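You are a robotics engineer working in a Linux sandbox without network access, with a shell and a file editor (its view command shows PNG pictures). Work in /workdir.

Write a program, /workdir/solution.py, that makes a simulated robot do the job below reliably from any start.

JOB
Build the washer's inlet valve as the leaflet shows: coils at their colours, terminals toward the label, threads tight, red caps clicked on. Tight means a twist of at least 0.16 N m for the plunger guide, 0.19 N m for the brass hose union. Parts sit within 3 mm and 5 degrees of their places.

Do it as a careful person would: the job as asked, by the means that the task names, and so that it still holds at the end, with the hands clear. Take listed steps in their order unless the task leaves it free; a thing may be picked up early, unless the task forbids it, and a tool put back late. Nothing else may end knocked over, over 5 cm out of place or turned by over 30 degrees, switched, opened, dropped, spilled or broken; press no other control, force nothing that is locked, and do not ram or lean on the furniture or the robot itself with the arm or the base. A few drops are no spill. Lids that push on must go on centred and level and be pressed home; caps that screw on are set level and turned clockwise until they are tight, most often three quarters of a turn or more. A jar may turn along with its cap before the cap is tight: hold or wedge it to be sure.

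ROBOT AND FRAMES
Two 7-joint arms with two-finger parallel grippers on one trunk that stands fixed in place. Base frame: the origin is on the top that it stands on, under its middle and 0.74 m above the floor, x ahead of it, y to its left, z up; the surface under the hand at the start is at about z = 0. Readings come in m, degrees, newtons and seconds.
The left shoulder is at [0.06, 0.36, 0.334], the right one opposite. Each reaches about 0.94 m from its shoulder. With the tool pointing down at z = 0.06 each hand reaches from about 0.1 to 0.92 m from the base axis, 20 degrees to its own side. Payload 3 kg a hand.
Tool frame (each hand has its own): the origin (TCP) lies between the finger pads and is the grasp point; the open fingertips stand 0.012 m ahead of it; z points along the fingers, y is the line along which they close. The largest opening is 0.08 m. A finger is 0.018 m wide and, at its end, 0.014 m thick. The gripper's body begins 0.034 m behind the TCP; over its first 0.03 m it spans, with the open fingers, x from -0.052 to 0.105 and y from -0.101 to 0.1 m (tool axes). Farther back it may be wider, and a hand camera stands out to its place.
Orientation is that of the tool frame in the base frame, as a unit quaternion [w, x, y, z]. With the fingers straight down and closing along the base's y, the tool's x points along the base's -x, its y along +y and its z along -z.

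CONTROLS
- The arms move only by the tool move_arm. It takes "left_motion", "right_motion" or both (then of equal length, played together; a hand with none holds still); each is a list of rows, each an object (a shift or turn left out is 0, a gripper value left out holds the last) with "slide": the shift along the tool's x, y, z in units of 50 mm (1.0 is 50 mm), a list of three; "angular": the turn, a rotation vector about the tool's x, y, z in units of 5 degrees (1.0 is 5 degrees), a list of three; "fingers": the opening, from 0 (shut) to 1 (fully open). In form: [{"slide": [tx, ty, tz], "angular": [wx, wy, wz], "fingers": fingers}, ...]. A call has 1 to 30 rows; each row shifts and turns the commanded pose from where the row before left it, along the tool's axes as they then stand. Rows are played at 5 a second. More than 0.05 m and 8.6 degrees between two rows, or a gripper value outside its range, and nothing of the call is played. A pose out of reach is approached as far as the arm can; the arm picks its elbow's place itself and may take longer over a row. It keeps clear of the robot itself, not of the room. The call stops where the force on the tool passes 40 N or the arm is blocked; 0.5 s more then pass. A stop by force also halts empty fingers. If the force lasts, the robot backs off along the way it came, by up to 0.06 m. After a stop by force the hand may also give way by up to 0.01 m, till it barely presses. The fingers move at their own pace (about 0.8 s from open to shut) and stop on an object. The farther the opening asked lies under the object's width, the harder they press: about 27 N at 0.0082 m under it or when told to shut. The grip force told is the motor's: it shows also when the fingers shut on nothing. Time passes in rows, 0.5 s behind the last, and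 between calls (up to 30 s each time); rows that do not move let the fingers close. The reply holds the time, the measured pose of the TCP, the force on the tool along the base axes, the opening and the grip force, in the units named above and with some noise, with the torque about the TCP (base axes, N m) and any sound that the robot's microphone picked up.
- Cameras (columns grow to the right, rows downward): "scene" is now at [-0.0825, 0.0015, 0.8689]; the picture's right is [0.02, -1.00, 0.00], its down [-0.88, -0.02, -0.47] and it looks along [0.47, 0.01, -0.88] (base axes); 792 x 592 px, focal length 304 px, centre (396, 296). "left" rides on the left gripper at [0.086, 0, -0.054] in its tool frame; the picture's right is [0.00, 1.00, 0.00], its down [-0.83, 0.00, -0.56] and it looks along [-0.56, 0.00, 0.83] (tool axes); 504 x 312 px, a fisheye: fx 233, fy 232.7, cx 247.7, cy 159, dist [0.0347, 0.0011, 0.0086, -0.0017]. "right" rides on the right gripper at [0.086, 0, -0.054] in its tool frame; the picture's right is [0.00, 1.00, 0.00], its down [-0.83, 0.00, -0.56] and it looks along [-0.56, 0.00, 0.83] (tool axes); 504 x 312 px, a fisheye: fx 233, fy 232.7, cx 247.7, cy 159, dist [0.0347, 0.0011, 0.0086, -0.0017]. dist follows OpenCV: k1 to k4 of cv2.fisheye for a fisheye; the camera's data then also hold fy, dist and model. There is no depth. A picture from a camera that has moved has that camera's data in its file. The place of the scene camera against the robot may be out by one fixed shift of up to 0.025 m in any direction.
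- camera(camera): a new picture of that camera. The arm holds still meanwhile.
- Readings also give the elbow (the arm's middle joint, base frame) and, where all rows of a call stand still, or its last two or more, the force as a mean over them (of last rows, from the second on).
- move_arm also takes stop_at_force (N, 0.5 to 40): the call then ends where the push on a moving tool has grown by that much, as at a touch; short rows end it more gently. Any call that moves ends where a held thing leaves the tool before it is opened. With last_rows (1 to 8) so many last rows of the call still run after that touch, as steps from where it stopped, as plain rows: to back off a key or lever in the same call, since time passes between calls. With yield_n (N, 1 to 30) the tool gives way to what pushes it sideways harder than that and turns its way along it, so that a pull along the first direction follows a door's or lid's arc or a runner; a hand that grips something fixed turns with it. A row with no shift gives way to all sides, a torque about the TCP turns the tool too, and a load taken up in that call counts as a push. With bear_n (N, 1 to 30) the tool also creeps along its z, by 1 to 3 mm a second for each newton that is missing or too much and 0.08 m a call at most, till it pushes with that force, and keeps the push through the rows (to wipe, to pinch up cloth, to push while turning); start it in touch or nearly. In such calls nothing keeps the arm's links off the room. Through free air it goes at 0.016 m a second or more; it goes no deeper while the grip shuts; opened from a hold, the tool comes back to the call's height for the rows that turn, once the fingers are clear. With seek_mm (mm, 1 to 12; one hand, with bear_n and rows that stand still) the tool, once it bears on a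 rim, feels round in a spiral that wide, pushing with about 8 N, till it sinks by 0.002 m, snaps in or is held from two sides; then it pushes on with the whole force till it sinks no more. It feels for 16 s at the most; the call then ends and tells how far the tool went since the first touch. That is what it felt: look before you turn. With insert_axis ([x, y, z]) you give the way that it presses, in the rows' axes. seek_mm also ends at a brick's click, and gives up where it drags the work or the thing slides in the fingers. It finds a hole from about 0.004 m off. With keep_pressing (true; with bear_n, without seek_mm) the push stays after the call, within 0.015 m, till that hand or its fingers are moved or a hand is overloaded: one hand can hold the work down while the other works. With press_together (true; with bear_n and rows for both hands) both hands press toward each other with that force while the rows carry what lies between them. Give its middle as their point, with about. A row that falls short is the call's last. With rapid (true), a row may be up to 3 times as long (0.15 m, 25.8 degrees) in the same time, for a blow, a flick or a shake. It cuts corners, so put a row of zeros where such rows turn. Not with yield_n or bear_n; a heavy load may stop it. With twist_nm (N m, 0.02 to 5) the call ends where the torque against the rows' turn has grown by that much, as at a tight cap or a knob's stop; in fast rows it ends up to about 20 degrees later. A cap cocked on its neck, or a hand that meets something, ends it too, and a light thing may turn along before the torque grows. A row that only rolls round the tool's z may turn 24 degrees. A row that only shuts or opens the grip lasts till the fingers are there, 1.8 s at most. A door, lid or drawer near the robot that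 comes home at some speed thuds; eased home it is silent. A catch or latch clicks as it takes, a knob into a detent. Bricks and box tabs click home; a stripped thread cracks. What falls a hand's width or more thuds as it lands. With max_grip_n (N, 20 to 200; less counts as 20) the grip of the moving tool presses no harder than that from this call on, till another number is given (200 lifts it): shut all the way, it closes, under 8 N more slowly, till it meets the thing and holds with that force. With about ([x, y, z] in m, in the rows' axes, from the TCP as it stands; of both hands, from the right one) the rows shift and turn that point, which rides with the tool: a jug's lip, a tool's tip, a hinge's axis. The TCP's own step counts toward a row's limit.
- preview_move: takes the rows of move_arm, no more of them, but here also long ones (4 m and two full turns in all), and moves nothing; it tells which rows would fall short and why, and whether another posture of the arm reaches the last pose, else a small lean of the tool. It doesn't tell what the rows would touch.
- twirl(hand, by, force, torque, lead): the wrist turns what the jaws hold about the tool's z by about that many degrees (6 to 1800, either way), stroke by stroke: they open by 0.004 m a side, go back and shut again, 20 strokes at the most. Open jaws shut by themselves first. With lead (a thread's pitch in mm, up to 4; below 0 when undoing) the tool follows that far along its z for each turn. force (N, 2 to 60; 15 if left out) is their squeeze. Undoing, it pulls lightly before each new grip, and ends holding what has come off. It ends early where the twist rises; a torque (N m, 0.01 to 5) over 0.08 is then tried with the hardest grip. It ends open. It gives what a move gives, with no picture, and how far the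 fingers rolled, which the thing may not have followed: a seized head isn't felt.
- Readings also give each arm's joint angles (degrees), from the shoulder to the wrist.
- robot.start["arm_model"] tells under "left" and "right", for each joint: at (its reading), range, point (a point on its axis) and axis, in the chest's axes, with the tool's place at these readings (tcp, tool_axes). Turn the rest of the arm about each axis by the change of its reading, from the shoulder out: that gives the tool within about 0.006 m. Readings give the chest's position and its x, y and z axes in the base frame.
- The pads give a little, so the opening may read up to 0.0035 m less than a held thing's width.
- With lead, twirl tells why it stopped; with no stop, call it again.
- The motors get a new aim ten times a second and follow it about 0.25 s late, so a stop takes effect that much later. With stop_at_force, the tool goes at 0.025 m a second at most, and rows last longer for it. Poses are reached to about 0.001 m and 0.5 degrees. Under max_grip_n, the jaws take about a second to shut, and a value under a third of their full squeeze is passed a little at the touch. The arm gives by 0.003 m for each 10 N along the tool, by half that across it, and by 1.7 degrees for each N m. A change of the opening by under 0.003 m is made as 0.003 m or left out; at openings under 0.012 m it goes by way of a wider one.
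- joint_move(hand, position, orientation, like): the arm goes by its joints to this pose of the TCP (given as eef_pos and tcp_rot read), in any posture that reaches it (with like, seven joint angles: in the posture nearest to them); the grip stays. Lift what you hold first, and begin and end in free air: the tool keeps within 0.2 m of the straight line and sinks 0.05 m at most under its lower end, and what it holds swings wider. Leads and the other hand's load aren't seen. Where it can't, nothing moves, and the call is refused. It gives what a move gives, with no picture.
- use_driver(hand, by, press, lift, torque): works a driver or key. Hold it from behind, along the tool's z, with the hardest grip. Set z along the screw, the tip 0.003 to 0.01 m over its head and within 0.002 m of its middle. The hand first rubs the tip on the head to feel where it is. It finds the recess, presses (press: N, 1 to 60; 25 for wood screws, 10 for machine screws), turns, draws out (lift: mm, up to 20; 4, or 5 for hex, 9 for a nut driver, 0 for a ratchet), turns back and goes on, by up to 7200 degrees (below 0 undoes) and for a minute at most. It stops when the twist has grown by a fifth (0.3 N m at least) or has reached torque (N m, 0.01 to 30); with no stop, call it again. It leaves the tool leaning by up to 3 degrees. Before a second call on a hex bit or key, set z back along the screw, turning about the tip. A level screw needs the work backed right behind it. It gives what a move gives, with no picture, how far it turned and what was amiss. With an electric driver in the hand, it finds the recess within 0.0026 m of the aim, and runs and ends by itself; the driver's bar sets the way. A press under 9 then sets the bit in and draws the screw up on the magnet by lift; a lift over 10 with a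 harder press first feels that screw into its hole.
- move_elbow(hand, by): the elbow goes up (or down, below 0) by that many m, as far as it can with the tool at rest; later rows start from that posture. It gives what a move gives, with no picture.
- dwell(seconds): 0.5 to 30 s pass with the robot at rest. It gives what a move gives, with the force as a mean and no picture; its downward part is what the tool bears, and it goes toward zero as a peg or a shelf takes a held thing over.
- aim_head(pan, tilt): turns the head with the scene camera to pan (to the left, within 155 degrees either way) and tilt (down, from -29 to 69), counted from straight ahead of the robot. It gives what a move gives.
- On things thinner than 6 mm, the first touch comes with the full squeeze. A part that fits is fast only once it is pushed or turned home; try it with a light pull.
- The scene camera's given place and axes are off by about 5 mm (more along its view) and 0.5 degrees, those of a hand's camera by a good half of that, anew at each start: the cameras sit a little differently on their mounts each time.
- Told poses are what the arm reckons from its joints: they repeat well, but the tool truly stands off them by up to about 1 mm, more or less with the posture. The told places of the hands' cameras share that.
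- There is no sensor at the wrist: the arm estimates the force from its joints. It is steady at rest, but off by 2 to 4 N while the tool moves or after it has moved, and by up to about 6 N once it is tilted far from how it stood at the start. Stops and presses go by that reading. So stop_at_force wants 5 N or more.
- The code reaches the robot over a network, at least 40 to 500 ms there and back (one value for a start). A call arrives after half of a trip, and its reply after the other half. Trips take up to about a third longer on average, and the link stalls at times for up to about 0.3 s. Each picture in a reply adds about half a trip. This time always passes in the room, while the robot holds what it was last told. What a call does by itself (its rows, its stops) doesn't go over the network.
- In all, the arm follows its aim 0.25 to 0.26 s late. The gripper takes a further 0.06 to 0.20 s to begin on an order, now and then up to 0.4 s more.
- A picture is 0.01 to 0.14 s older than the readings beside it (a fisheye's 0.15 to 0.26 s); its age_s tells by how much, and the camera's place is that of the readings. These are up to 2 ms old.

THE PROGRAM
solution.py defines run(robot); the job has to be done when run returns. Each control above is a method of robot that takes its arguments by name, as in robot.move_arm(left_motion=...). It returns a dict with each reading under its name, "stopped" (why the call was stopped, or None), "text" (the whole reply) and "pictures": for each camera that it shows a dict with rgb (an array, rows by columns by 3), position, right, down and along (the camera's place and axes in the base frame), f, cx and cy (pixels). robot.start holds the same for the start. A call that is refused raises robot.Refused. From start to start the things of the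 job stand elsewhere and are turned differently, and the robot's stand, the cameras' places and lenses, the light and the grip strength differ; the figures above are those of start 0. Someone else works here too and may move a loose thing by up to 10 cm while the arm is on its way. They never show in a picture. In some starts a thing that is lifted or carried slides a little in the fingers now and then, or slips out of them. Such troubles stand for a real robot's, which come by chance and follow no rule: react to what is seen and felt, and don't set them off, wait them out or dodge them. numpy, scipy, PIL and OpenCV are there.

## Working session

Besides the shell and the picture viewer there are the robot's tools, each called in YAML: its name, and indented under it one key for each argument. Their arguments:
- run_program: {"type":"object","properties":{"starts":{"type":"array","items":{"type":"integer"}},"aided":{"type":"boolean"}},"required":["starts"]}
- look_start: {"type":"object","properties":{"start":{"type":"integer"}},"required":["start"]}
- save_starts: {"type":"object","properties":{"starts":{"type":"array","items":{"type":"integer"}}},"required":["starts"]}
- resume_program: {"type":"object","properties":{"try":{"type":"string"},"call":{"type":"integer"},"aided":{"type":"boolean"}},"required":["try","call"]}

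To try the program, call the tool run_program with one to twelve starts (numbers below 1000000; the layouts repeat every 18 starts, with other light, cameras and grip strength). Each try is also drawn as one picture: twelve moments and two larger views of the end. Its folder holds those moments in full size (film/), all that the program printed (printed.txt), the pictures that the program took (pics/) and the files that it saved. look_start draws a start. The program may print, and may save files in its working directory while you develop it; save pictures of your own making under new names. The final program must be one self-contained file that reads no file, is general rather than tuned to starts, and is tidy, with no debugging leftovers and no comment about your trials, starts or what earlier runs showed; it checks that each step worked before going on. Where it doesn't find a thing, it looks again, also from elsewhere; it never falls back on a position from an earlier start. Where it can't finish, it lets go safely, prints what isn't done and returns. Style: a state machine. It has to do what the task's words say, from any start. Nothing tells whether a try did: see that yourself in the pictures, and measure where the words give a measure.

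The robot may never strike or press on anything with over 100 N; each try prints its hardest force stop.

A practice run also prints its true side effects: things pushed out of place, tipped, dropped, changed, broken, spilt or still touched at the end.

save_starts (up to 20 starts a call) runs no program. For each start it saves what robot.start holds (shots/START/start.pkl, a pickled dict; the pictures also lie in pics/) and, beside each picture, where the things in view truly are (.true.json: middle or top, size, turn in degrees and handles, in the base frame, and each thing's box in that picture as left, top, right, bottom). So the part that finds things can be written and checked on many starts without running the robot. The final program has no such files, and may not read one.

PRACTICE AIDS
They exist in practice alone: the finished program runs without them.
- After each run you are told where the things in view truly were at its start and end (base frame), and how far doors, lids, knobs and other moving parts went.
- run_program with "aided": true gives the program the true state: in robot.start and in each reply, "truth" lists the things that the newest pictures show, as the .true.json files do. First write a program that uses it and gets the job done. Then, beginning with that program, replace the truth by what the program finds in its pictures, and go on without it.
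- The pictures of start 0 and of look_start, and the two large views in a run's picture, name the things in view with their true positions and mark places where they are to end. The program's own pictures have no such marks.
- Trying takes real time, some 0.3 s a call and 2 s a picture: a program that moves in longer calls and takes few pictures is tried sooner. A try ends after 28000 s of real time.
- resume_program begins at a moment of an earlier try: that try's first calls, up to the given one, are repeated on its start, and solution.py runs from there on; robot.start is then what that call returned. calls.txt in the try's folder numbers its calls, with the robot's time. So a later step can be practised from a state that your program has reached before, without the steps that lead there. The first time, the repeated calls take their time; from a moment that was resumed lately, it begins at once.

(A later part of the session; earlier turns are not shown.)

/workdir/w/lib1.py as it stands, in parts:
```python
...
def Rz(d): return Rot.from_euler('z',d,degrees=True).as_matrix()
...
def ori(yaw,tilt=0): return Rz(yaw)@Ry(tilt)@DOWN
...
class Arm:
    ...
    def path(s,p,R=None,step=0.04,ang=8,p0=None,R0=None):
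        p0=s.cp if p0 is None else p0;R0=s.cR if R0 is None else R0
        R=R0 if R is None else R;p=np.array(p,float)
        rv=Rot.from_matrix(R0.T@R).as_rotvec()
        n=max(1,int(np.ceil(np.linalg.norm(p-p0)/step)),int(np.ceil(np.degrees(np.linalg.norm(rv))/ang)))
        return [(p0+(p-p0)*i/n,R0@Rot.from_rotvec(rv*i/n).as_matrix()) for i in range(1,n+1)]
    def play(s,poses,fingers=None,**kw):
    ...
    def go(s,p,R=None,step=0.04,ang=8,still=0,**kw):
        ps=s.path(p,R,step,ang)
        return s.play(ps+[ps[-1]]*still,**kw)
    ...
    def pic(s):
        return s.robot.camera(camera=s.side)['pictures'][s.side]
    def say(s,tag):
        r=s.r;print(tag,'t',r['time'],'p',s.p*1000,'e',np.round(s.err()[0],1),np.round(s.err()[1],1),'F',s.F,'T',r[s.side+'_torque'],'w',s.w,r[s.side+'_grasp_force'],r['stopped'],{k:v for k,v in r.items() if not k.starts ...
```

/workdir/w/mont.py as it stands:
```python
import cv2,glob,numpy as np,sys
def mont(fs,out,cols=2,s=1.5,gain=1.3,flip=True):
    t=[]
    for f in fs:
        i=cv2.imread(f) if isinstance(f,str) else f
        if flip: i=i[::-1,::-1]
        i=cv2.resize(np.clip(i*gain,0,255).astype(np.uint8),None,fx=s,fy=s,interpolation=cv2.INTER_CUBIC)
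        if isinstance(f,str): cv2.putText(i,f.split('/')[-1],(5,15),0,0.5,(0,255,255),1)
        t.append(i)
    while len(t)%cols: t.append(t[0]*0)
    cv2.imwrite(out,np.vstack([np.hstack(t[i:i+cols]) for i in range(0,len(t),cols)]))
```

```bash
cd /workdir; python3 - <<'E'
import sys;sys.path.insert(0,'w')
from mont import *
fs=[]
for d in sorted(glob.glob('runs/*'))[-2:]: fs+=sorted(glob.glob(d+'/pics/0*scene.png'))[1:]
print(fs)
mont(fs,'w/a.png',cols=3,s=0.65,flip=False)
E
```

```text
['runs/008_start0/pics/002_scene.png', 'runs/008_start0/pics/004_scene.png', 'runs/008_start0/pics/006_scene.png', 'runs/008_start15/pics/002_scene.png', 'runs/008_start15/pics/004_scene.png', 'runs/008_start15/pics/006_scene.png']
```

View /workdir/w/a.png

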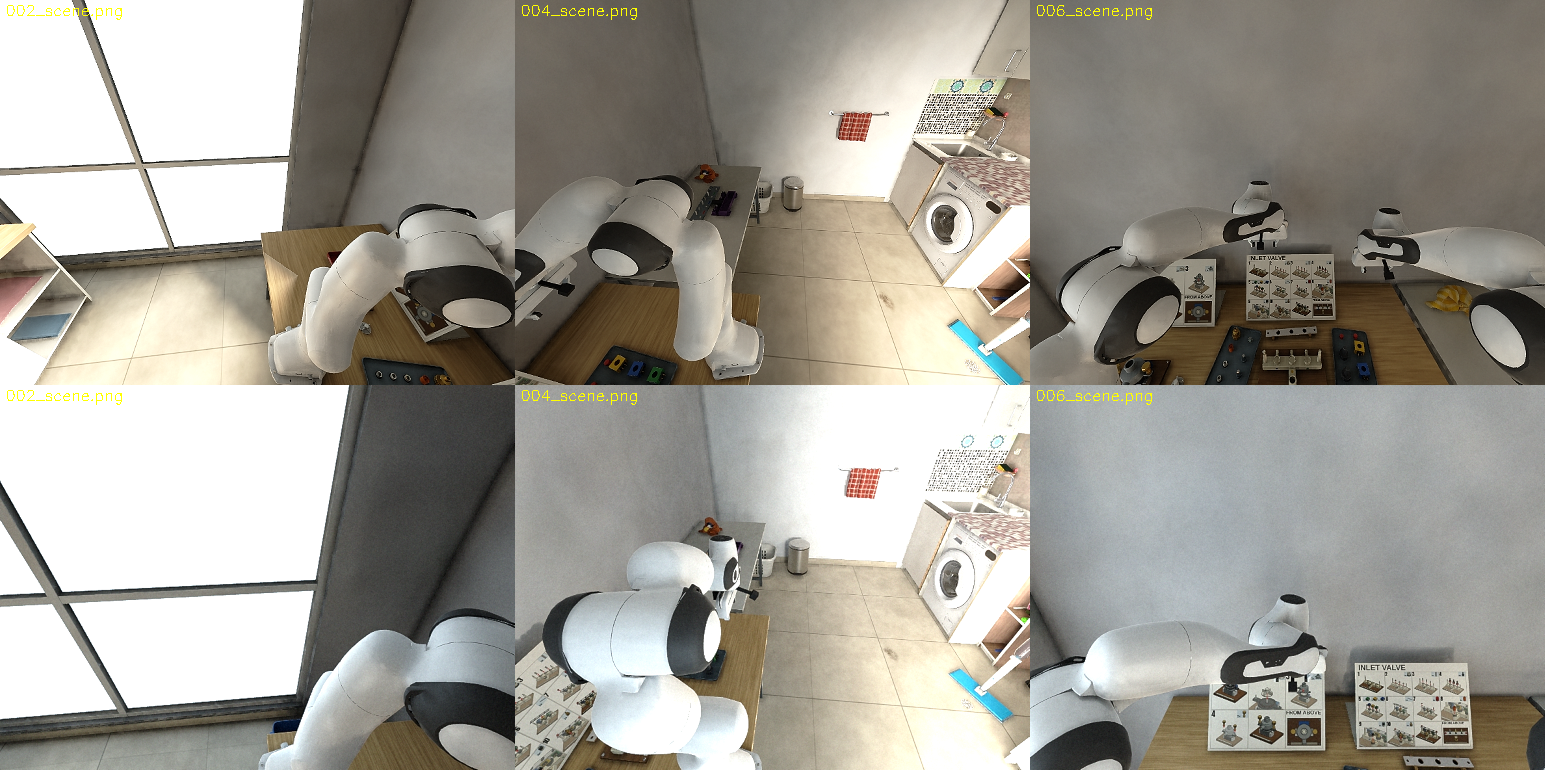

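```bash
cd /workdir; cat > w/mech.py <<'E'
V=np.array([0.3661,0.0003,0]);VR=Rz(0.2)
def vp(x,y): return V+VR@np.array([x,y,0])/1000
SEAT=[vp(0,58.3),vp(0,0),vp(0,-58.3)]
def tcp(xy,ztip,yaw,tilt=0):
    t=np.radians(abs(tilt));R=ori(yaw,tilt)
    low=0.012*np.cos(t)+0.009*np.sin(t)
    p=np.array([xy[0],xy[1],ztip+low])
    h=R[:,2].copy();h[2]=0
    return p-h*0.0035,R
def servo(A,p,tol=0.3,n=5):
    for i in range(n):
        e=(p-A.p);e[2]=0
        if np.linalg.norm(e)*1000<tol: break
        A.go(A.cp+e*0.8,still=1)
    print('   servo',i,np.round((A.p-p)*1000,1))
def travel(A,p,R,h=0.17,**kw):
    a=A.cp.copy();a[2]=max(a[2],h);b=np.array(p);b[2]=max(b[2],h)
    ps=A.path(a);ps+=A.path(b,R,p0=a);ps+=A.path(p,R,p0=b,R0=R)
    A.play(ps,**kw)
    if np.linalg.norm(A.p-p)>0.003: print('SHORT',A.r['text'][:300]);A.say('short');raise SystemExit
def pick(A,xy,ztip,yaw,tilt,d):
    p,R=tcp(xy,ztip,yaw,tilt)
    travel(A,p+0.05*Z,R,fingers=(d+0.016)/0.08);A.pic()
    A.go(p,step=0.015,still=1);servo(A,p)
    A.play([(A.cp,A.cR)],fingers=max(0,(d-0.010))/0.08);A.say('grip')
    A.go(A.cp+0.03*Z,step=0.01);A.pic()
def place(A,xy,zclear,zlow,yaw,tilt,d,force=6,release=True):
    p,R=tcp(xy,zclear,yaw,tilt)
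    travel(A,p+0.02*Z,R);A.go(p,step=0.01,still=1);servo(A,p);A.pic()
    A.go(A.cp-(zclear-zlow)*Z,step=0.002,stop_at_force=force);A.say('touch')
    print('   ztip',(A.p[2]-p[2]+zclear)*1000)
    if release: let(A,d)
def let(A,d):
    A.play([(A.cp,A.cR)],fingers=(d+0.006)/0.08);A.say('open')
    A.go(A.cp+0.06*Z,step=0.015);A.pic()
def park(A):
    s=1 if A.side=='left' else -1
    A.go(A.cp+Z*max(0,0.25-A.cp[2]));A.go([0.4,s*0.3,0.3],ori(0));A.go([0.33,s*0.62,0.33],ori(s*40))
def truth(A):
    for t in A.r.get('truth',[]): print('  T',t['name'],t['centre'],t['foot_top_z'],t['yaw'],t['tilt'],{k:v for k,v in t.items() if k not in('name','centre','foot_top_z','yaw','tilt','size','box')})
E
cat w/lib1.py w/mech.py > solution.py; cat >> solution.py <<'E'
def run(robot):
    L=Arm(robot,'left');Rr=Arm(robot,'right')
    park(L)
    Rr.go([0.38,-0.1,0.25],ori(45))
    pick(Rr,(.2473,.2566),0.0095,140,0,0.0155)
    place(Rr,SEAT[2],0.0575,0.044,45,0,0.0155)
    pick(Rr,(.2013,.2534),0.0095,140,0,0.0155)
    place(Rr,SEAT[1],0.0575,0.044,45,0,0.0155)
    park(Rr)
    L.go([0.36,0.15,0.25],ori(-40))
    pick(L,(.1554,.2502),0.0095,-75,45,0.0155)
    place(L,SEAT[0],0.0575,0.044,-45,45,0.0155)
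    L.go(L.cp+0.05*Z);L.pic();L.go(L.cp);truth(L)
E
```

```text
(no output)
```

run_program:
  starts: [9]
  aided: true

```text
start 9: the program ran to its end; ended at 112 s after 69 calls; force stops 1, the hardest at 40 N; side effects: none; picture: runs/009_start9/film.png
truly, at the start (base frame, m): rubber diaphragm middle [0.155, 0.25, 0.011], turned 94.0 degrees; blue coil middle [0.276, -0.274, 0.017], turned -75.0 degrees; rubber diaphragm middle [0.201, 0.253, 0.011], turned 94.0 degrees; yellow coil middle [0.351, -0.262, 0.017], turned -89.0 degrees; rubber diaphragm middle [0.247, 0.256, 0.011], turned 94.0 degrees; green coil middle [0.201, -0.283, 0.017], turned -79.0 degrees; clamp bar middle [0.461, 0.037, 0.017], turned -87.0 degrees; flow limiter middle [0.299, 0.26, 0.017], turned 94.0 degrees; mesh strainer middle [0.349, 0.197, 0.015], turned 94.0 degrees; plunger guide middle [0.189, -0.218, 0.033], turned 97.0 degrees; plunger guide middle [0.254, -0.21, 0.033], turned 97.0 degrees; plunger guide middle [0.32, -0.202, 0.033], turned 97.0 degrees; push cap middle [0.387, -0.193, 0.012], turned 97.0 degrees; push cap middle [0.403, -0.252, 0.012], turned 97.0 degrees; brass hose union middle [0.351, 0.263, 0.032], turned 94.0 degrees; inlet valve leaflet middle [0.619, 0.085, 0.133], turned -88.0 degrees
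truly, at the end (base frame, m): rubber diaphragm middle [0.155, 0.25, 0.011], turned 94.0 degrees; steel plunger middle [0.179, 0.185, 0.021], turned 94.0 degrees; blue coil middle [0.276, -0.274, 0.017], turned -75.0 degrees; rubber diaphragm middle [0.366, 0.0, 0.053], turned 0.0 degrees; steel plunger middle [0.229, 0.189, 0.021], turned 94.0 degrees; yellow coil middle [0.351, -0.262, 0.017], turned -89.0 degrees; rubber diaphragm middle [0.366, -0.058, 0.055], turned 1.0 degrees; steel plunger middle [0.279, 0.192, 0.021], turned 94.0 degrees; green coil middle [0.201, -0.283, 0.017], turned -79.0 degrees; clamp bar middle [0.461, 0.037, 0.017], turned -87.0 degrees; flow limiter middle [0.299, 0.26, 0.017], turned 94.0 degrees; mesh strainer middle [0.349, 0.197, 0.015], turned 94.0 degrees; plunger guide middle [0.189, -0.218, 0.033], turned 97.0 degrees; plunger guide middle [0.254, -0.21, 0.033], turned 97.0 degrees; plunger guide middle [0.32, -0.202, 0.033], turned 97.0 degrees; push cap middle [0.387, -0.193, 0.012], turned 97.0 degrees
  65.3] e [0. 0. 0.] [0. 0. 0.] F [-0.4 -1.1  1.5] T [0.07, -0.02, 0.1] w 0.008 15.8 stopped in row 4 (right hand): the force on the tool changed by as much as was asked; the commanded pose now lies on the row's line, as far along as the tool got {'stopped in row 4 (right hand)': "the force on the tool changed by as much as was asked; the commanded pose now lies on the row's line, as far along as the tool got"}
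   ztip 53.29999999999999
open t 62.8 p [366.2   0.1  65.2] e [ 0.   0.  -0.1] [0. 0. 0.] F [-0.1 -0.9  1.4] T [0.08, -0.04, 0.1] w 0.021 0.0 None {}
   servo 4 [ 0.1 -0.5 18.6]
grip t 89.3 p [156.1 247.2  42.9] e [ 0.  -0.7  0.1] [0.1 0.1 0.1] F [-0.2  0.5 -1.8] T [0.08, 0.14, 0.15] w 0.0049 0.1 None {'stops so far': '1, the hardest at 40 N'}
   servo 4 [ 0.5  0.2 -1. ]
touch t 105.7 p [367.8  56.9  65.1] e [0. 0. 0.] [0. 0. 0.] F [-0.2  0.5  0.1] T [-0.06, 0.17, 0.18] w 0.0049 0.0 stopped in row 6 (left hand): the force on the tool changed by as much as was asked; the commanded pose now lies on the row's line, as far along as the tool got {'stops so far': '1, the hardest at 40 N', 'stopped in row 6 (left hand)': "the force on the tool changed by as much as was asked; the commanded pose now lies on the row's line, as far along as the tool got"}
   ztip 50.25075759508251
open t 107.0 p [367.8  56.9  65.2] e [0.  0.  0.1] [-0.1 -0.1 -0.1] F [-0.4  0.6 -0.1] T [-0.09, 0.06, 0.16] w 0.0217 0.0 None {'stops so far': '1, the hardest at 40 N'}
  T rubber diaphragm [0.155, 0.25, 0.011] [0.004, 0.018] 94.0 0 {}
  T steel plunger [0.179, 0.185, 0.021] [0.004, 0.038] 94.0 0 {}
  T blue coil [0.276, -0.274, 0.017] [0.004, 0.03] -75.0 0 {}
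  T rubber diaphragm [0.366, 0.0, 0.053] [0.046, 0.06] 0.0 0 {}
  T steel plunger [0.229, 0.189, 0.021] [0.004, 0.038] 94.0 0 {}
  T yellow coil [0.351, -0.262, 0.017] [0.004, 0.03] -89.0 0 {}
  T rubber diaphragm [0.366, -0.058, 0.055] [0.046, 0.064] 1.0 11 {}
  T steel plunger [0.279, 0.192, 0.021] [0.004, 0.038] 94.0 0 {}
  T green coil [0.201, -0.283, 0.017] [0.004, 0.03] -79.0 0 {}
  T clamp bar [0.461, 0.037, 0.017] [0.014, 0.019] -87.0 0 {}
  T flow limiter [0.299, 0.26, 0.017] [0.004, 0.029] 94.0 0 {}
  T mesh strainer [0.349, 0.197, 0.015] [0.004, 0.025] 94.0 0 {}
  T plunger guide [0.189, -0.218, 0.033] [0.004, 0.061] 97.0 0 {}
  T plunger guide [0.254, -0.21, 0.033] [0.004, 0.061] 97.0 0 {}
  T plunger guide [0.32, -0.202, 0.033] [0.004, 0.061] 97.0 0 {}
  T push cap [0.387, -0.193, 0.012] [0.004, 0.019] 97.0 0 {}
```

```bash
cd /workdir; f=$(ls -d runs/* | tail -1); head -c 3500 $f/printed.txt; python3 - <<'E'
import sys;sys.path.insert(0,'w')
from mont import *
d=sorted(glob.glob('runs/*'))[-1]
fs=sorted(glob.glob(d+'/pics/0*t.png'))[2:]
mont(fs,'w/a.png',cols=3,s=1)
E
```

```text
   servo 4 [-0.3 -0.5 -1. ]
grip t 23.7 p [247.  256.1  20.5] e [ 0.5 -0.5 -1. ] [-0.2 -0.2  0. ] F [-0.3  0.4  0.9] T [-0.06, -0.02, -0.04] w 0.0084 14.5 None {}
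   servo 0 [-0.  -0.1 -0.7]
touch t 34.1 p [366.8 -58.1  66. ] e [0. 0. 0.] [0. 0. 0.] F [-0.7 -1.4  0.2] T [-0.03, -0.1, 0.12] w 0.0084 14.6 stopped in row 4 (right hand): the force on the tool changed by as much as was asked; the commanded pose now lies on the row's line, as far along as the tool got {'stopped in row 4 (right hand)': "the force on the tool changed by as much as was asked; the commanded pose now lies on the row's line, as far along as the tool got"}
   ztip 54.0
open t 35.4 p [366.8 -58.1  65.9] e [ 0.   0.  -0.1] [0. 0. 0.] F [-0.2 -1.3  0.2] T [-0.04, -0.06, 0.12] w 0.0213 0.0 None {}
   servo 1 [-0.2 -0.1  0. ]
grip t 47.2 p [201.1 253.6  21.6] e [-1.3 -0.6  0.1] [ 0.2 -0.2  0.3] F [-0.3 -1.   1.2] T [0.07, 0.01, 0.2] w 0.008 15.4 None {}
   servo 3 [-0.2  0.1 -0.1]
touch t 61.5 p [366.2   0.1  65.3] e [0. 0. 0.] [0. 0. 0.] F [-0.4 -1.1  1.5] T [0.07, -0.02, 0.1] w 0.008 15.8 stopped in row 4 (right hand): the force on the tool changed by as much as was asked; the commanded pose now lies on the row's line, as far along as the tool got {'stopped in row 4 (right hand)': "the force on the tool changed by as much as was asked; the commanded pose now lies on the row's line, as far along as the tool got"}
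   ztip 53.29999999999999
open t 62.8 p [366.2   0.1  65.2] e [ 0.   0.  -0.1] [0. 0. 0.] F [-0.1 -0.9  1.4] T [0.08, -0.04, 0.1] w 0.021 0.0 None {}
   servo 4 [ 0.1 -0.5 18.6]
grip t 89.3 p [156.1 247.2  42.9] e [ 0.  -0.7  0.1] [0.1 0.1 0.1] F [-0.2  0.5 -1.8] T [0.08, 0.14, 0.15] w 0.0049 0.1 None {'stops so far': '1, the hardest at 40 N'}
   servo 4 [ 0.5  0.2 -1. ]
touch t 105.7 p [367.8  56.9  65.1] e [0. 0. 0.] [0. 0. 0.] F [-0.2  0.5  0.1] T [-0.06, 0.17, 0.18] w 0.0049 0.0 stopped in row 6 (left hand): the force on the tool changed by as much as was asked; the commanded pose now lies on the row's line, as far along as the tool got {'stops so far': '1, the hardest at 40 N', 'stopped in row 6 (left hand)': "the force on the tool changed by as much as was asked; the commanded pose now lies on the row's line, as far along as the tool got"}
   ztip 50.25075759508251
open t 107.0 p [367.8  56.9  65.2] e [0.  0.  0.1] [-0.1 -0.1 -0.1] F [-0.4  0.6 -0.1] T [-0.09, 0.06, 0.16] w 0.0217 0.0 None {'stops so far': '1, the hardest at 40 N'}
  T rubber diaphragm [0.155, 0.25, 0.011] [0.004, 0.018] 94.0 0 {}
  T steel plunger [0.179, 0.185, 0.021] [0.004, 0.038] 94.0 0 {}
  T blue coil [0.276, -0.274, 0.017] [0.004, 0.03] -75.0 0 {}
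  T rubber diaphragm [0.366, 0.0, 0.053] [0.046, 0.06] 0.0 0 {}
  T steel plunger [0.229, 0.189, 0.021] [0.004, 0.038] 94.0 0 {}
  T yellow coil [0.351, -0.262, 0.017] [0.004, 0.03] -89.0 0 {}
  T rubber diaphragm [0.366, -0.058, 0.055] [0.046, 0.064] 1.0 11 {}
  T steel plunger [0.279, 0.192, 0.021] [0.004, 0.038] 94.0 0 {}
  T green coil [0.201, -0.283, 0.017] [0.004, 0.03] -79.0 0 {}
  T clamp bar [0.461, 0.037, 0.017] [0.014, 0.019] -87.0 0 {}
  T flow limiter [0.299, 0.26, 0.017] [0.004, 0.029] 94.0 0 {}
  T mesh strainer [0.349, 0.197, 0.015] [0.004, 0.025] 94.0 0 {}
  T plunger guide [0.189, -0.218, 0.033] [0.004, 0.061] 97.0 0 {}
  T plunger guide [0.254, -0.21, 0.033] [0.004, 0.061] 97.0 0 {}
  T plunger guide [0.32, -0.202, 0.033] [0.004, 0.061] 97.0 0 {}
  T push cap [0.387, -0.193, 0.012] [0.004, 0.019] 97.0 0 {}
```

View /workdir/w/a.png

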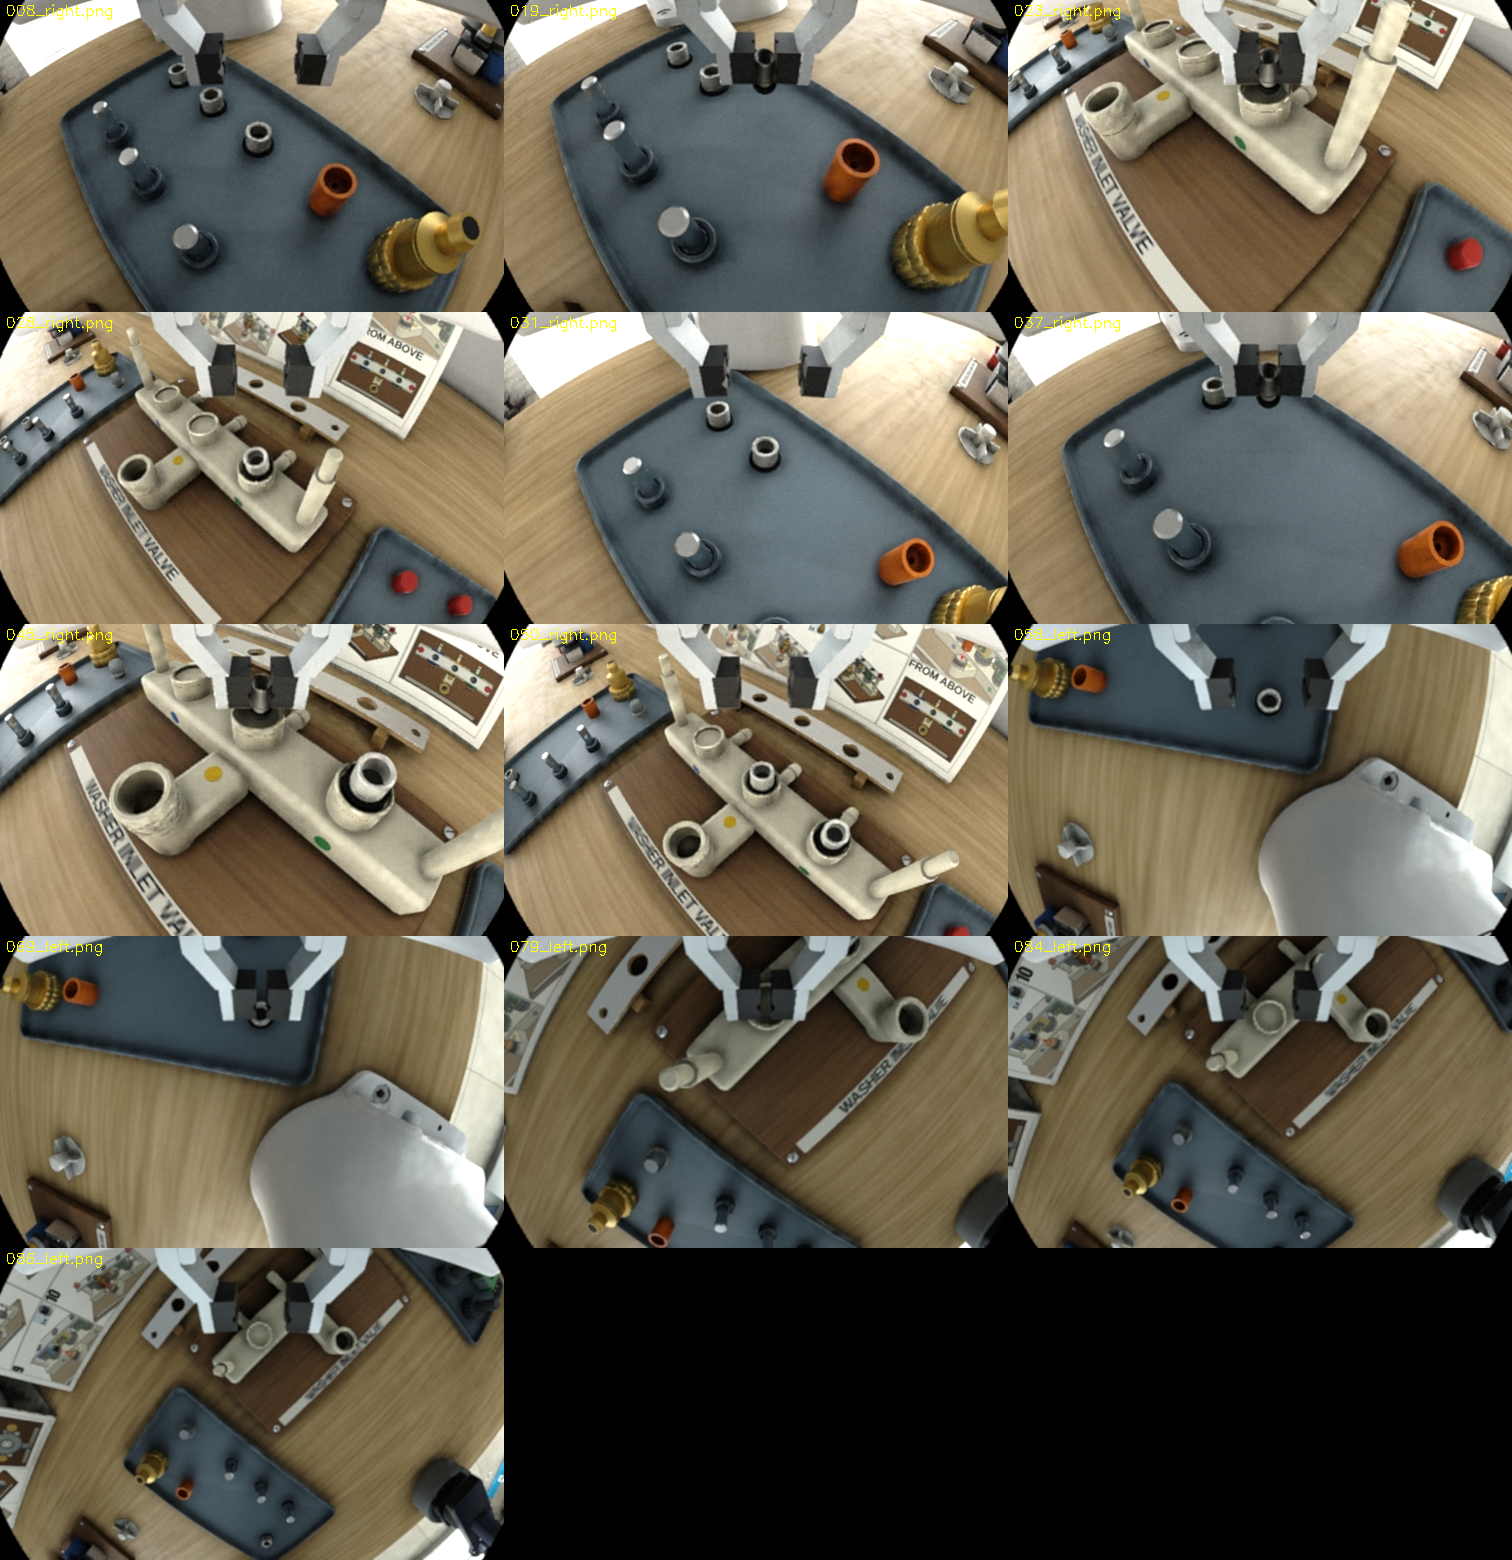

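```bash
cd /workdir; python3 - <<'E'
s=open('w/mech.py').read()
s=s.replace("def pick(A,xy,ztip,yaw,tilt,d):","def pick(A,xy,ztip,yaw,tilt,d,sq=0.010):").replace("(d-0.010))","(d-sq))")
open('w/mech.py','w').write(s)
s=open('w/lib1.py').read()
s=s.replace("r['stopped'],{k:v","(r['stopped'] or '')[:70],{k:v").replace("'head',","'head','stopped',")
open('w/lib1.py','w').write(s)
E
cat > w/show.sh <<'E'
cd /workdir; f=$(ls -d runs/* | tail -1); echo $f; cut -c1-260 $f/printed.txt | head -${1:-100}; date;  python3 - <<F
import sys;sys.path.insert(0,'w')
from mont import *
fs=sorted(glob.glob('$f/pics/0*t.png'))[2:]
if fs: mont(fs[-${2:-15}:],'w/a.png',cols=3,s=1)
F
E
cat w/lib1.py w/mech.py > solution.py; cat >> solution.py <<'E'
def run(robot):
    L=Arm(robot,'left');Rr=Arm(robot,'right')
    park(L)
    Rr.go([0.38,-0.1,0.25],ori(45))
    pick(Rr,(.2473,.2566),0.0095,140,0,0.0155,0.002)
    place(Rr,SEAT[2],0.0575,0.044,45,0,0.0155)
    pick(Rr,(.2013,.2534),0.0095,140,0,0.0155,0.003)
    place(Rr,SEAT[1],0.0575,0.044,45,0,0.0155)
    pick(Rr,(.1554,.2502),0.0095,120,-15,0.0155,0.0015)
    place(Rr,SEAT[0],0.0575,0.044,45,-15,0.0155)
    for k,xy in enumerate([(.2793,.1924),(.2292,.1888),(.1792,.1853)]):
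        pick(Rr,xy,0.026,130,0,0.010)
        place(Rr,SEAT[2-k],0.084,0.064,45,0,0.010)
    Rr.go(Rr.cp+0.05*Z);Rr.pic();Rr.go(Rr.cp)
E
```

```text
(no output)
```

run_program:
  starts: [9]
  aided: true

```text
start 9: the program ran to its end; ended at 188 s after 116 calls; force stops 0; side effects: none; picture: runs/010_start9/film.png
truly, at the start (base frame, m): rubber diaphragm middle [0.155, 0.25, 0.011], turned 94.0 degrees; blue coil middle [0.276, -0.274, 0.017], turned -75.0 degrees; rubber diaphragm middle [0.201, 0.253, 0.011], turned 94.0 degrees; yellow coil middle [0.351, -0.262, 0.017], turned -89.0 degrees; rubber diaphragm middle [0.247, 0.256, 0.011], turned 94.0 degrees; green coil middle [0.201, -0.283, 0.017], turned -79.0 degrees; clamp bar middle [0.461, 0.037, 0.017], turned -87.0 degrees; flow limiter middle [0.299, 0.26, 0.017], turned 94.0 degrees; mesh strainer middle [0.349, 0.197, 0.015], turned 94.0 degrees; plunger guide middle [0.189, -0.218, 0.033], turned 97.0 degrees; plunger guide middle [0.254, -0.21, 0.033], turned 97.0 degrees; plunger guide middle [0.32, -0.202, 0.033], turned 97.0 degrees; push cap middle [0.387, -0.193, 0.012], turned 97.0 degrees; push cap middle [0.403, -0.252, 0.012], turned 97.0 degrees; brass hose union middle [0.351, 0.263, 0.032], turned 94.0 degrees; inlet valve leaflet middle [0.619, 0.085, 0.133], turned -88.0 degrees
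truly, at the end (base frame, m): rubber diaphragm middle [0.155, 0.25, 0.011], turned 93.0 degrees; steel plunger middle [0.367, 0.058, 0.063], turned 9.0 degrees; blue coil middle [0.276, -0.274, 0.017], turned -75.0 degrees; rubber diaphragm middle [0.366, 0.0, 0.053], turned 3.0 degrees; steel plunger middle [0.366, 0.0, 0.068], turned 9.0 degrees; yellow coil middle [0.351, -0.262, 0.017], turned -89.0 degrees; rubber diaphragm middle [0.366, -0.058, 0.053], turned 1.0 degrees; steel plunger middle [0.366, -0.058, 0.068], turned 9.0 degrees; green coil middle [0.201, -0.283, 0.017], turned -79.0 degrees; clamp bar middle [0.461, 0.037, 0.017], turned -87.0 degrees; flow limiter middle [0.3, 0.26, 0.017], turned 94.0 degrees; mesh strainer middle [0.349, 0.197, 0.015], turned 94.0 degrees; plunger guide middle [0.189, -0.218, 0.033], turned 97.0 degrees; plunger guide middle [0.254, -0.21, 0.033], turned 97.0 degrees; plunger guide middle [0.32, -0.202, 0.033], turned 97.0 degrees; push cap middle [0.387, -0.193, 0.012], turned 97.0 degrees
e [ 0.3  0.9 -0.1] [ 0.2 -0.3 -0.1] F [-0.7 -0.7  0.3] T [0.02, -0.17, 0.04] w 0.0129 1.4  {}
   servo 1 [-0.1 -0.1 -0.3]
touch t 59.5 p [366.    0.1  64. ] e [0. 0. 0.] [0. 0. 0.] F [-1.1 -0.7  2.6] T [-0.04, -0.26, 0.1] w 0.0123 1.2 stopped in row 6 (right hand): the force on the tool changed by as muc {}
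   ztip 52.0
open t 60.6 p [366.1   0.1  64. ] e [0.1 0.  0. ] [0. 0. 0.] F [-0.4 -0.5  2.3] T [-0.05, -0.23, 0.09] w 0.0213 0.1  {}
   servo 4 [-0.3 -0.2 -1.1]
grip t 77.1 p [155.6 249.2  22.4] e [-0.9 -0.7 -1. ] [-0.3 -0.3  0.2] F [-0.3 -0.3 -0.1] T [-0.09, -0.12, 0.05] w 0.0123 2.1  {}
   servo 4 [0.3 0.5 0.4]
touch t 93.9 p [364.9  58.3  64.6] e [0. 0. 0.] [0. 0. 0.] F [-0.4 -1.   0.2] T [0.02, -0.02, 0.19] w 0.015 0.1 stopped in row 6 (right hand): the force on the tool changed by as muc {}
   ztip 50.6795186786085
open t 95.0 p [365.1  58.3  64.5] e [ 0.2  0.  -0.1] [ 0.1 -0.1  0. ] F [-0.3 -0.8  0.4] T [-0.01, 0.02, 0.16] w 0.021 0.1  {}
   servo 4 [-0.3 -0.4 -0.5]
grip t 111.6 p [278.9 192.   37.5] e [ 0.7  0.1 -0.5] [ 0.  -0.3 -0.1] F [-0.7 -0.7 -0.5] T [0.03, -0.2, 0.16] w 0.0091 43.5  {}
   servo 0 [-0.1 -0.1 -0.2]
touch t 122.8 p [365.8 -57.6  84.1] e [0. 0. 0.] [0. 0. 0.] F [-1.4 -0.8 -0.2] T [0.05, -0.07, 0.24] w 0.0088 43.1 stopped in row 9 (right hand): the force on the tool changed by as muc {}
   ztip 72.1
open t 124.5 p [366.  -57.8  84.1] e [ 0.2 -0.2  0. ] [0. 0. 0.] F [-2.1 -1.  -1. ] T [0.1, -0.28, 0.16] w 0.0157 0.0  {}
   servo 2 [ 0.2 -0.2 -0.7]
grip t 137.4 p [229.3 188.6  37.2] e [ 0.6 -0.4 -0.8] [-0.2 -0.1 -0.1] F [-1.  -1.2 -0.6] T [0.09, -0.28, 0.05] w 0.0091 43.2  {}
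   servo 4 [-0.5  0.  -0.4]
touch t 155.1 p [365.5   0.4  83.9] e [0. 0. 0.] [0. 0. 0.] F [-1.7  0.1  1.9] T [-0.03, -0.25, 0.12] w 0.0091 42.7 stopped in row 9 (right hand): the force on the tool changed by as muc {}
   ztip 71.9
open t 156.3 p [365.5   0.3  83.8] e [ 0.  -0.1 -0.1] [0. 0. 0.] F [-1.7  0.2  1.1] T [-0.03, -0.25, 0.13] w 0.0161 0.0  {}
   servo 1 [ 0.2 -0.2 -0.8]
grip t 167.7 p [179.4 185.   37.1] e [ 1.2  0.3 -0.9] [ 0.1 -0.4 -0.2] F [-0.3 -1.3  0.8] T [-0.05, 0.01, -0.01] w 0.0091 42.9  {}
   servo 1 [-0.2 -0.1 -0.2]
touch t 180.6 p [366.5  58.5  79.2] e [0. 0. 0.] [0. 0. 0.] F [-1.2  0.1  0.5] T [-0.12, -0.15, -0.08] w 0.0091 43.2 stopped in row 11 (right hand): the force on the tool changed by as mu {}
   ztip 67.2
open t 182.4 p [365.8  58.5  79. ] e [-0.7  0.  -0.2] [0. 0. 0.] F [-1.1  0.   0.1] T [-0.14, -0.17, -0.07] w 0.0161 0.1  {}
```

```bash
cd /workdir; bash w/show.sh 100 18
```

```text
runs/010_start9
   servo 1 [-0.2 -0.2 -0.8]
grip t 18.3 p [247.3 256.4  20.7] e [ 0.6 -0.4 -0.8] [ 0.2  0.2 -0.1] F [-0.5 -0.7  1.2] T [-0.03, -0.04, -0.01] w 0.0136 1.5  {}
   servo 2 [-0.1 -0.1 -0.4]
touch t 31.5 p [366.5 -57.9  64.3] e [0. 0. 0.] [0. 0. 0.] F [-0.4 -0.9  1.7] T [0.2, -0.03, 0.21] w 0.0136 0.8 stopped in row 5 (right hand): the force on the tool changed by as muc {}
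   ztip 52.29999999999999
open t 32.8 p [366.4 -57.9  64.2] e [-0.1  0.  -0.1] [ 0.1  0.  -0. ] F [-0.2 -0.9  1.2] T [0.19, -0.04, 0.21] w 0.0217 0.1  {}
   servo 3 [0.2 0.2 0. ]
grip t 47.4 p [201.5 253.6  21.4] e [ 0.3  0.9 -0.1] [ 0.2 -0.3 -0.1] F [-0.7 -0.7  0.3] T [0.02, -0.17, 0.04] w 0.0129 1.4  {}
   servo 1 [-0.1 -0.1 -0.3]
touch t 59.5 p [366.    0.1  64. ] e [0. 0. 0.] [0. 0. 0.] F [-1.1 -0.7  2.6] T [-0.04, -0.26, 0.1] w 0.0123 1.2 stopped in row 6 (right hand): the force on the tool changed by as muc {}
   ztip 52.0
open t 60.6 p [366.1   0.1  64. ] e [0.1 0.  0. ] [0. 0. 0.] F [-0.4 -0.5  2.3] T [-0.05, -0.23, 0.09] w 0.0213 0.1  {}
   servo 4 [-0.3 -0.2 -1.1]
grip t 77.1 p [155.6 249.2  22.4] e [-0.9 -0.7 -1. ] [-0.3 -0.3  0.2] F [-0.3 -0.3 -0.1] T [-0.09, -0.12, 0.05] w 0.0123 2.1  {}
   servo 4 [0.3 0.5 0.4]
touch t 93.9 p [364.9  58.3  64.6] e [0. 0. 0.] [0. 0. 0.] F [-0.4 -1.   0.2] T [0.02, -0.02, 0.19] w 0.015 0.1 stopped in row 6 (right hand): the force on the tool changed by as muc {}
   ztip 50.6795186786085
open t 95.0 p [365.1  58.3  64.5] e [ 0.2  0.  -0.1] [ 0.1 -0.1  0. ] F [-0.3 -0.8  0.4] T [-0.01, 0.02, 0.16] w 0.021 0.1  {}
   servo 4 [-0.3 -0.4 -0.5]
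grip t 111.6 p [278.9 192.   37.5] e [ 0.7  0.1 -0.5] [ 0.  -0.3 -0.1] F [-0.7 -0.7 -0.5] T [0.03, -0.2, 0.16] w 0.0091 43.5  {}
   servo 0 [-0.1 -0.1 -0.2]
touch t 122.8 p [365.8 -57.6  84.1] e [0. 0. 0.] [0. 0. 0.] F [-1.4 -0.8 -0.2] T [0.05, -0.07, 0.24] w 0.0088 43.1 stopped in row 9 (right hand): the force on the tool changed by as muc {}
   ztip 72.1
open t 124.5 p [366.  -57.8  84.1] e [ 0.2 -0.2  0. ] [0. 0. 0.] F [-2.1 -1.  -1. ] T [0.1, -0.28, 0.16] w 0.0157 0.0  {}
   servo 2 [ 0.2 -0.2 -0.7]
grip t 137.4 p [229.3 188.6  37.2] e [ 0.6 -0.4 -0.8] [-0.2 -0.1 -0.1] F [-1.  -1.2 -0.6] T [0.09, -0.28, 0.05] w 0.0091 43.2  {}
   servo 4 [-0.5  0.  -0.4]
touch t 155.1 p [365.5   0.4  83.9] e [0. 0. 0.] [0. 0. 0.] F [-1.7  0.1  1.9] T [-0.03, -0.25, 0.12] w 0.0091 42.7 stopped in row 9 (right hand): the force on the tool changed by as muc {}
   ztip 71.9
open t 156.3 p [365.5   0.3  83.8] e [ 0.  -0.1 -0.1] [0. 0. 0.] F [-1.7  0.2  1.1] T [-0.03, -0.25, 0.13] w 0.0161 0.0  {}
   servo 1 [ 0.2 -0.2 -0.8]
grip t 167.7 p [179.4 185.   37.1] e [ 1.2  0.3 -0.9] [ 0.1 -0.4 -0.2] F [-0.3 -1.3  0.8] T [-0.05, 0.01, -0.01] w 0.0091 42.9  {}
   servo 1 [-0.2 -0.1 -0.2]
touch t 180.6 p [366.5  58.5  79.2] e [0. 0. 0.] [0. 0. 0.] F [-1.2  0.1  0.5] T [-0.12, -0.15, -0.08] w 0.0091 43.2 stopped in row 11 (right hand): the force on the tool changed by as mu {}
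   ztip 67.2
open t 182.4 p [365.8  58.5  79. ] e [-0.7  0.  -0.2] [0. 0. 0.] F [-1.1  0.   0.1] T [-0.14, -0.17, -0.07] w 0.0161 0.1  {}
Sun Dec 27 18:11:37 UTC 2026
```

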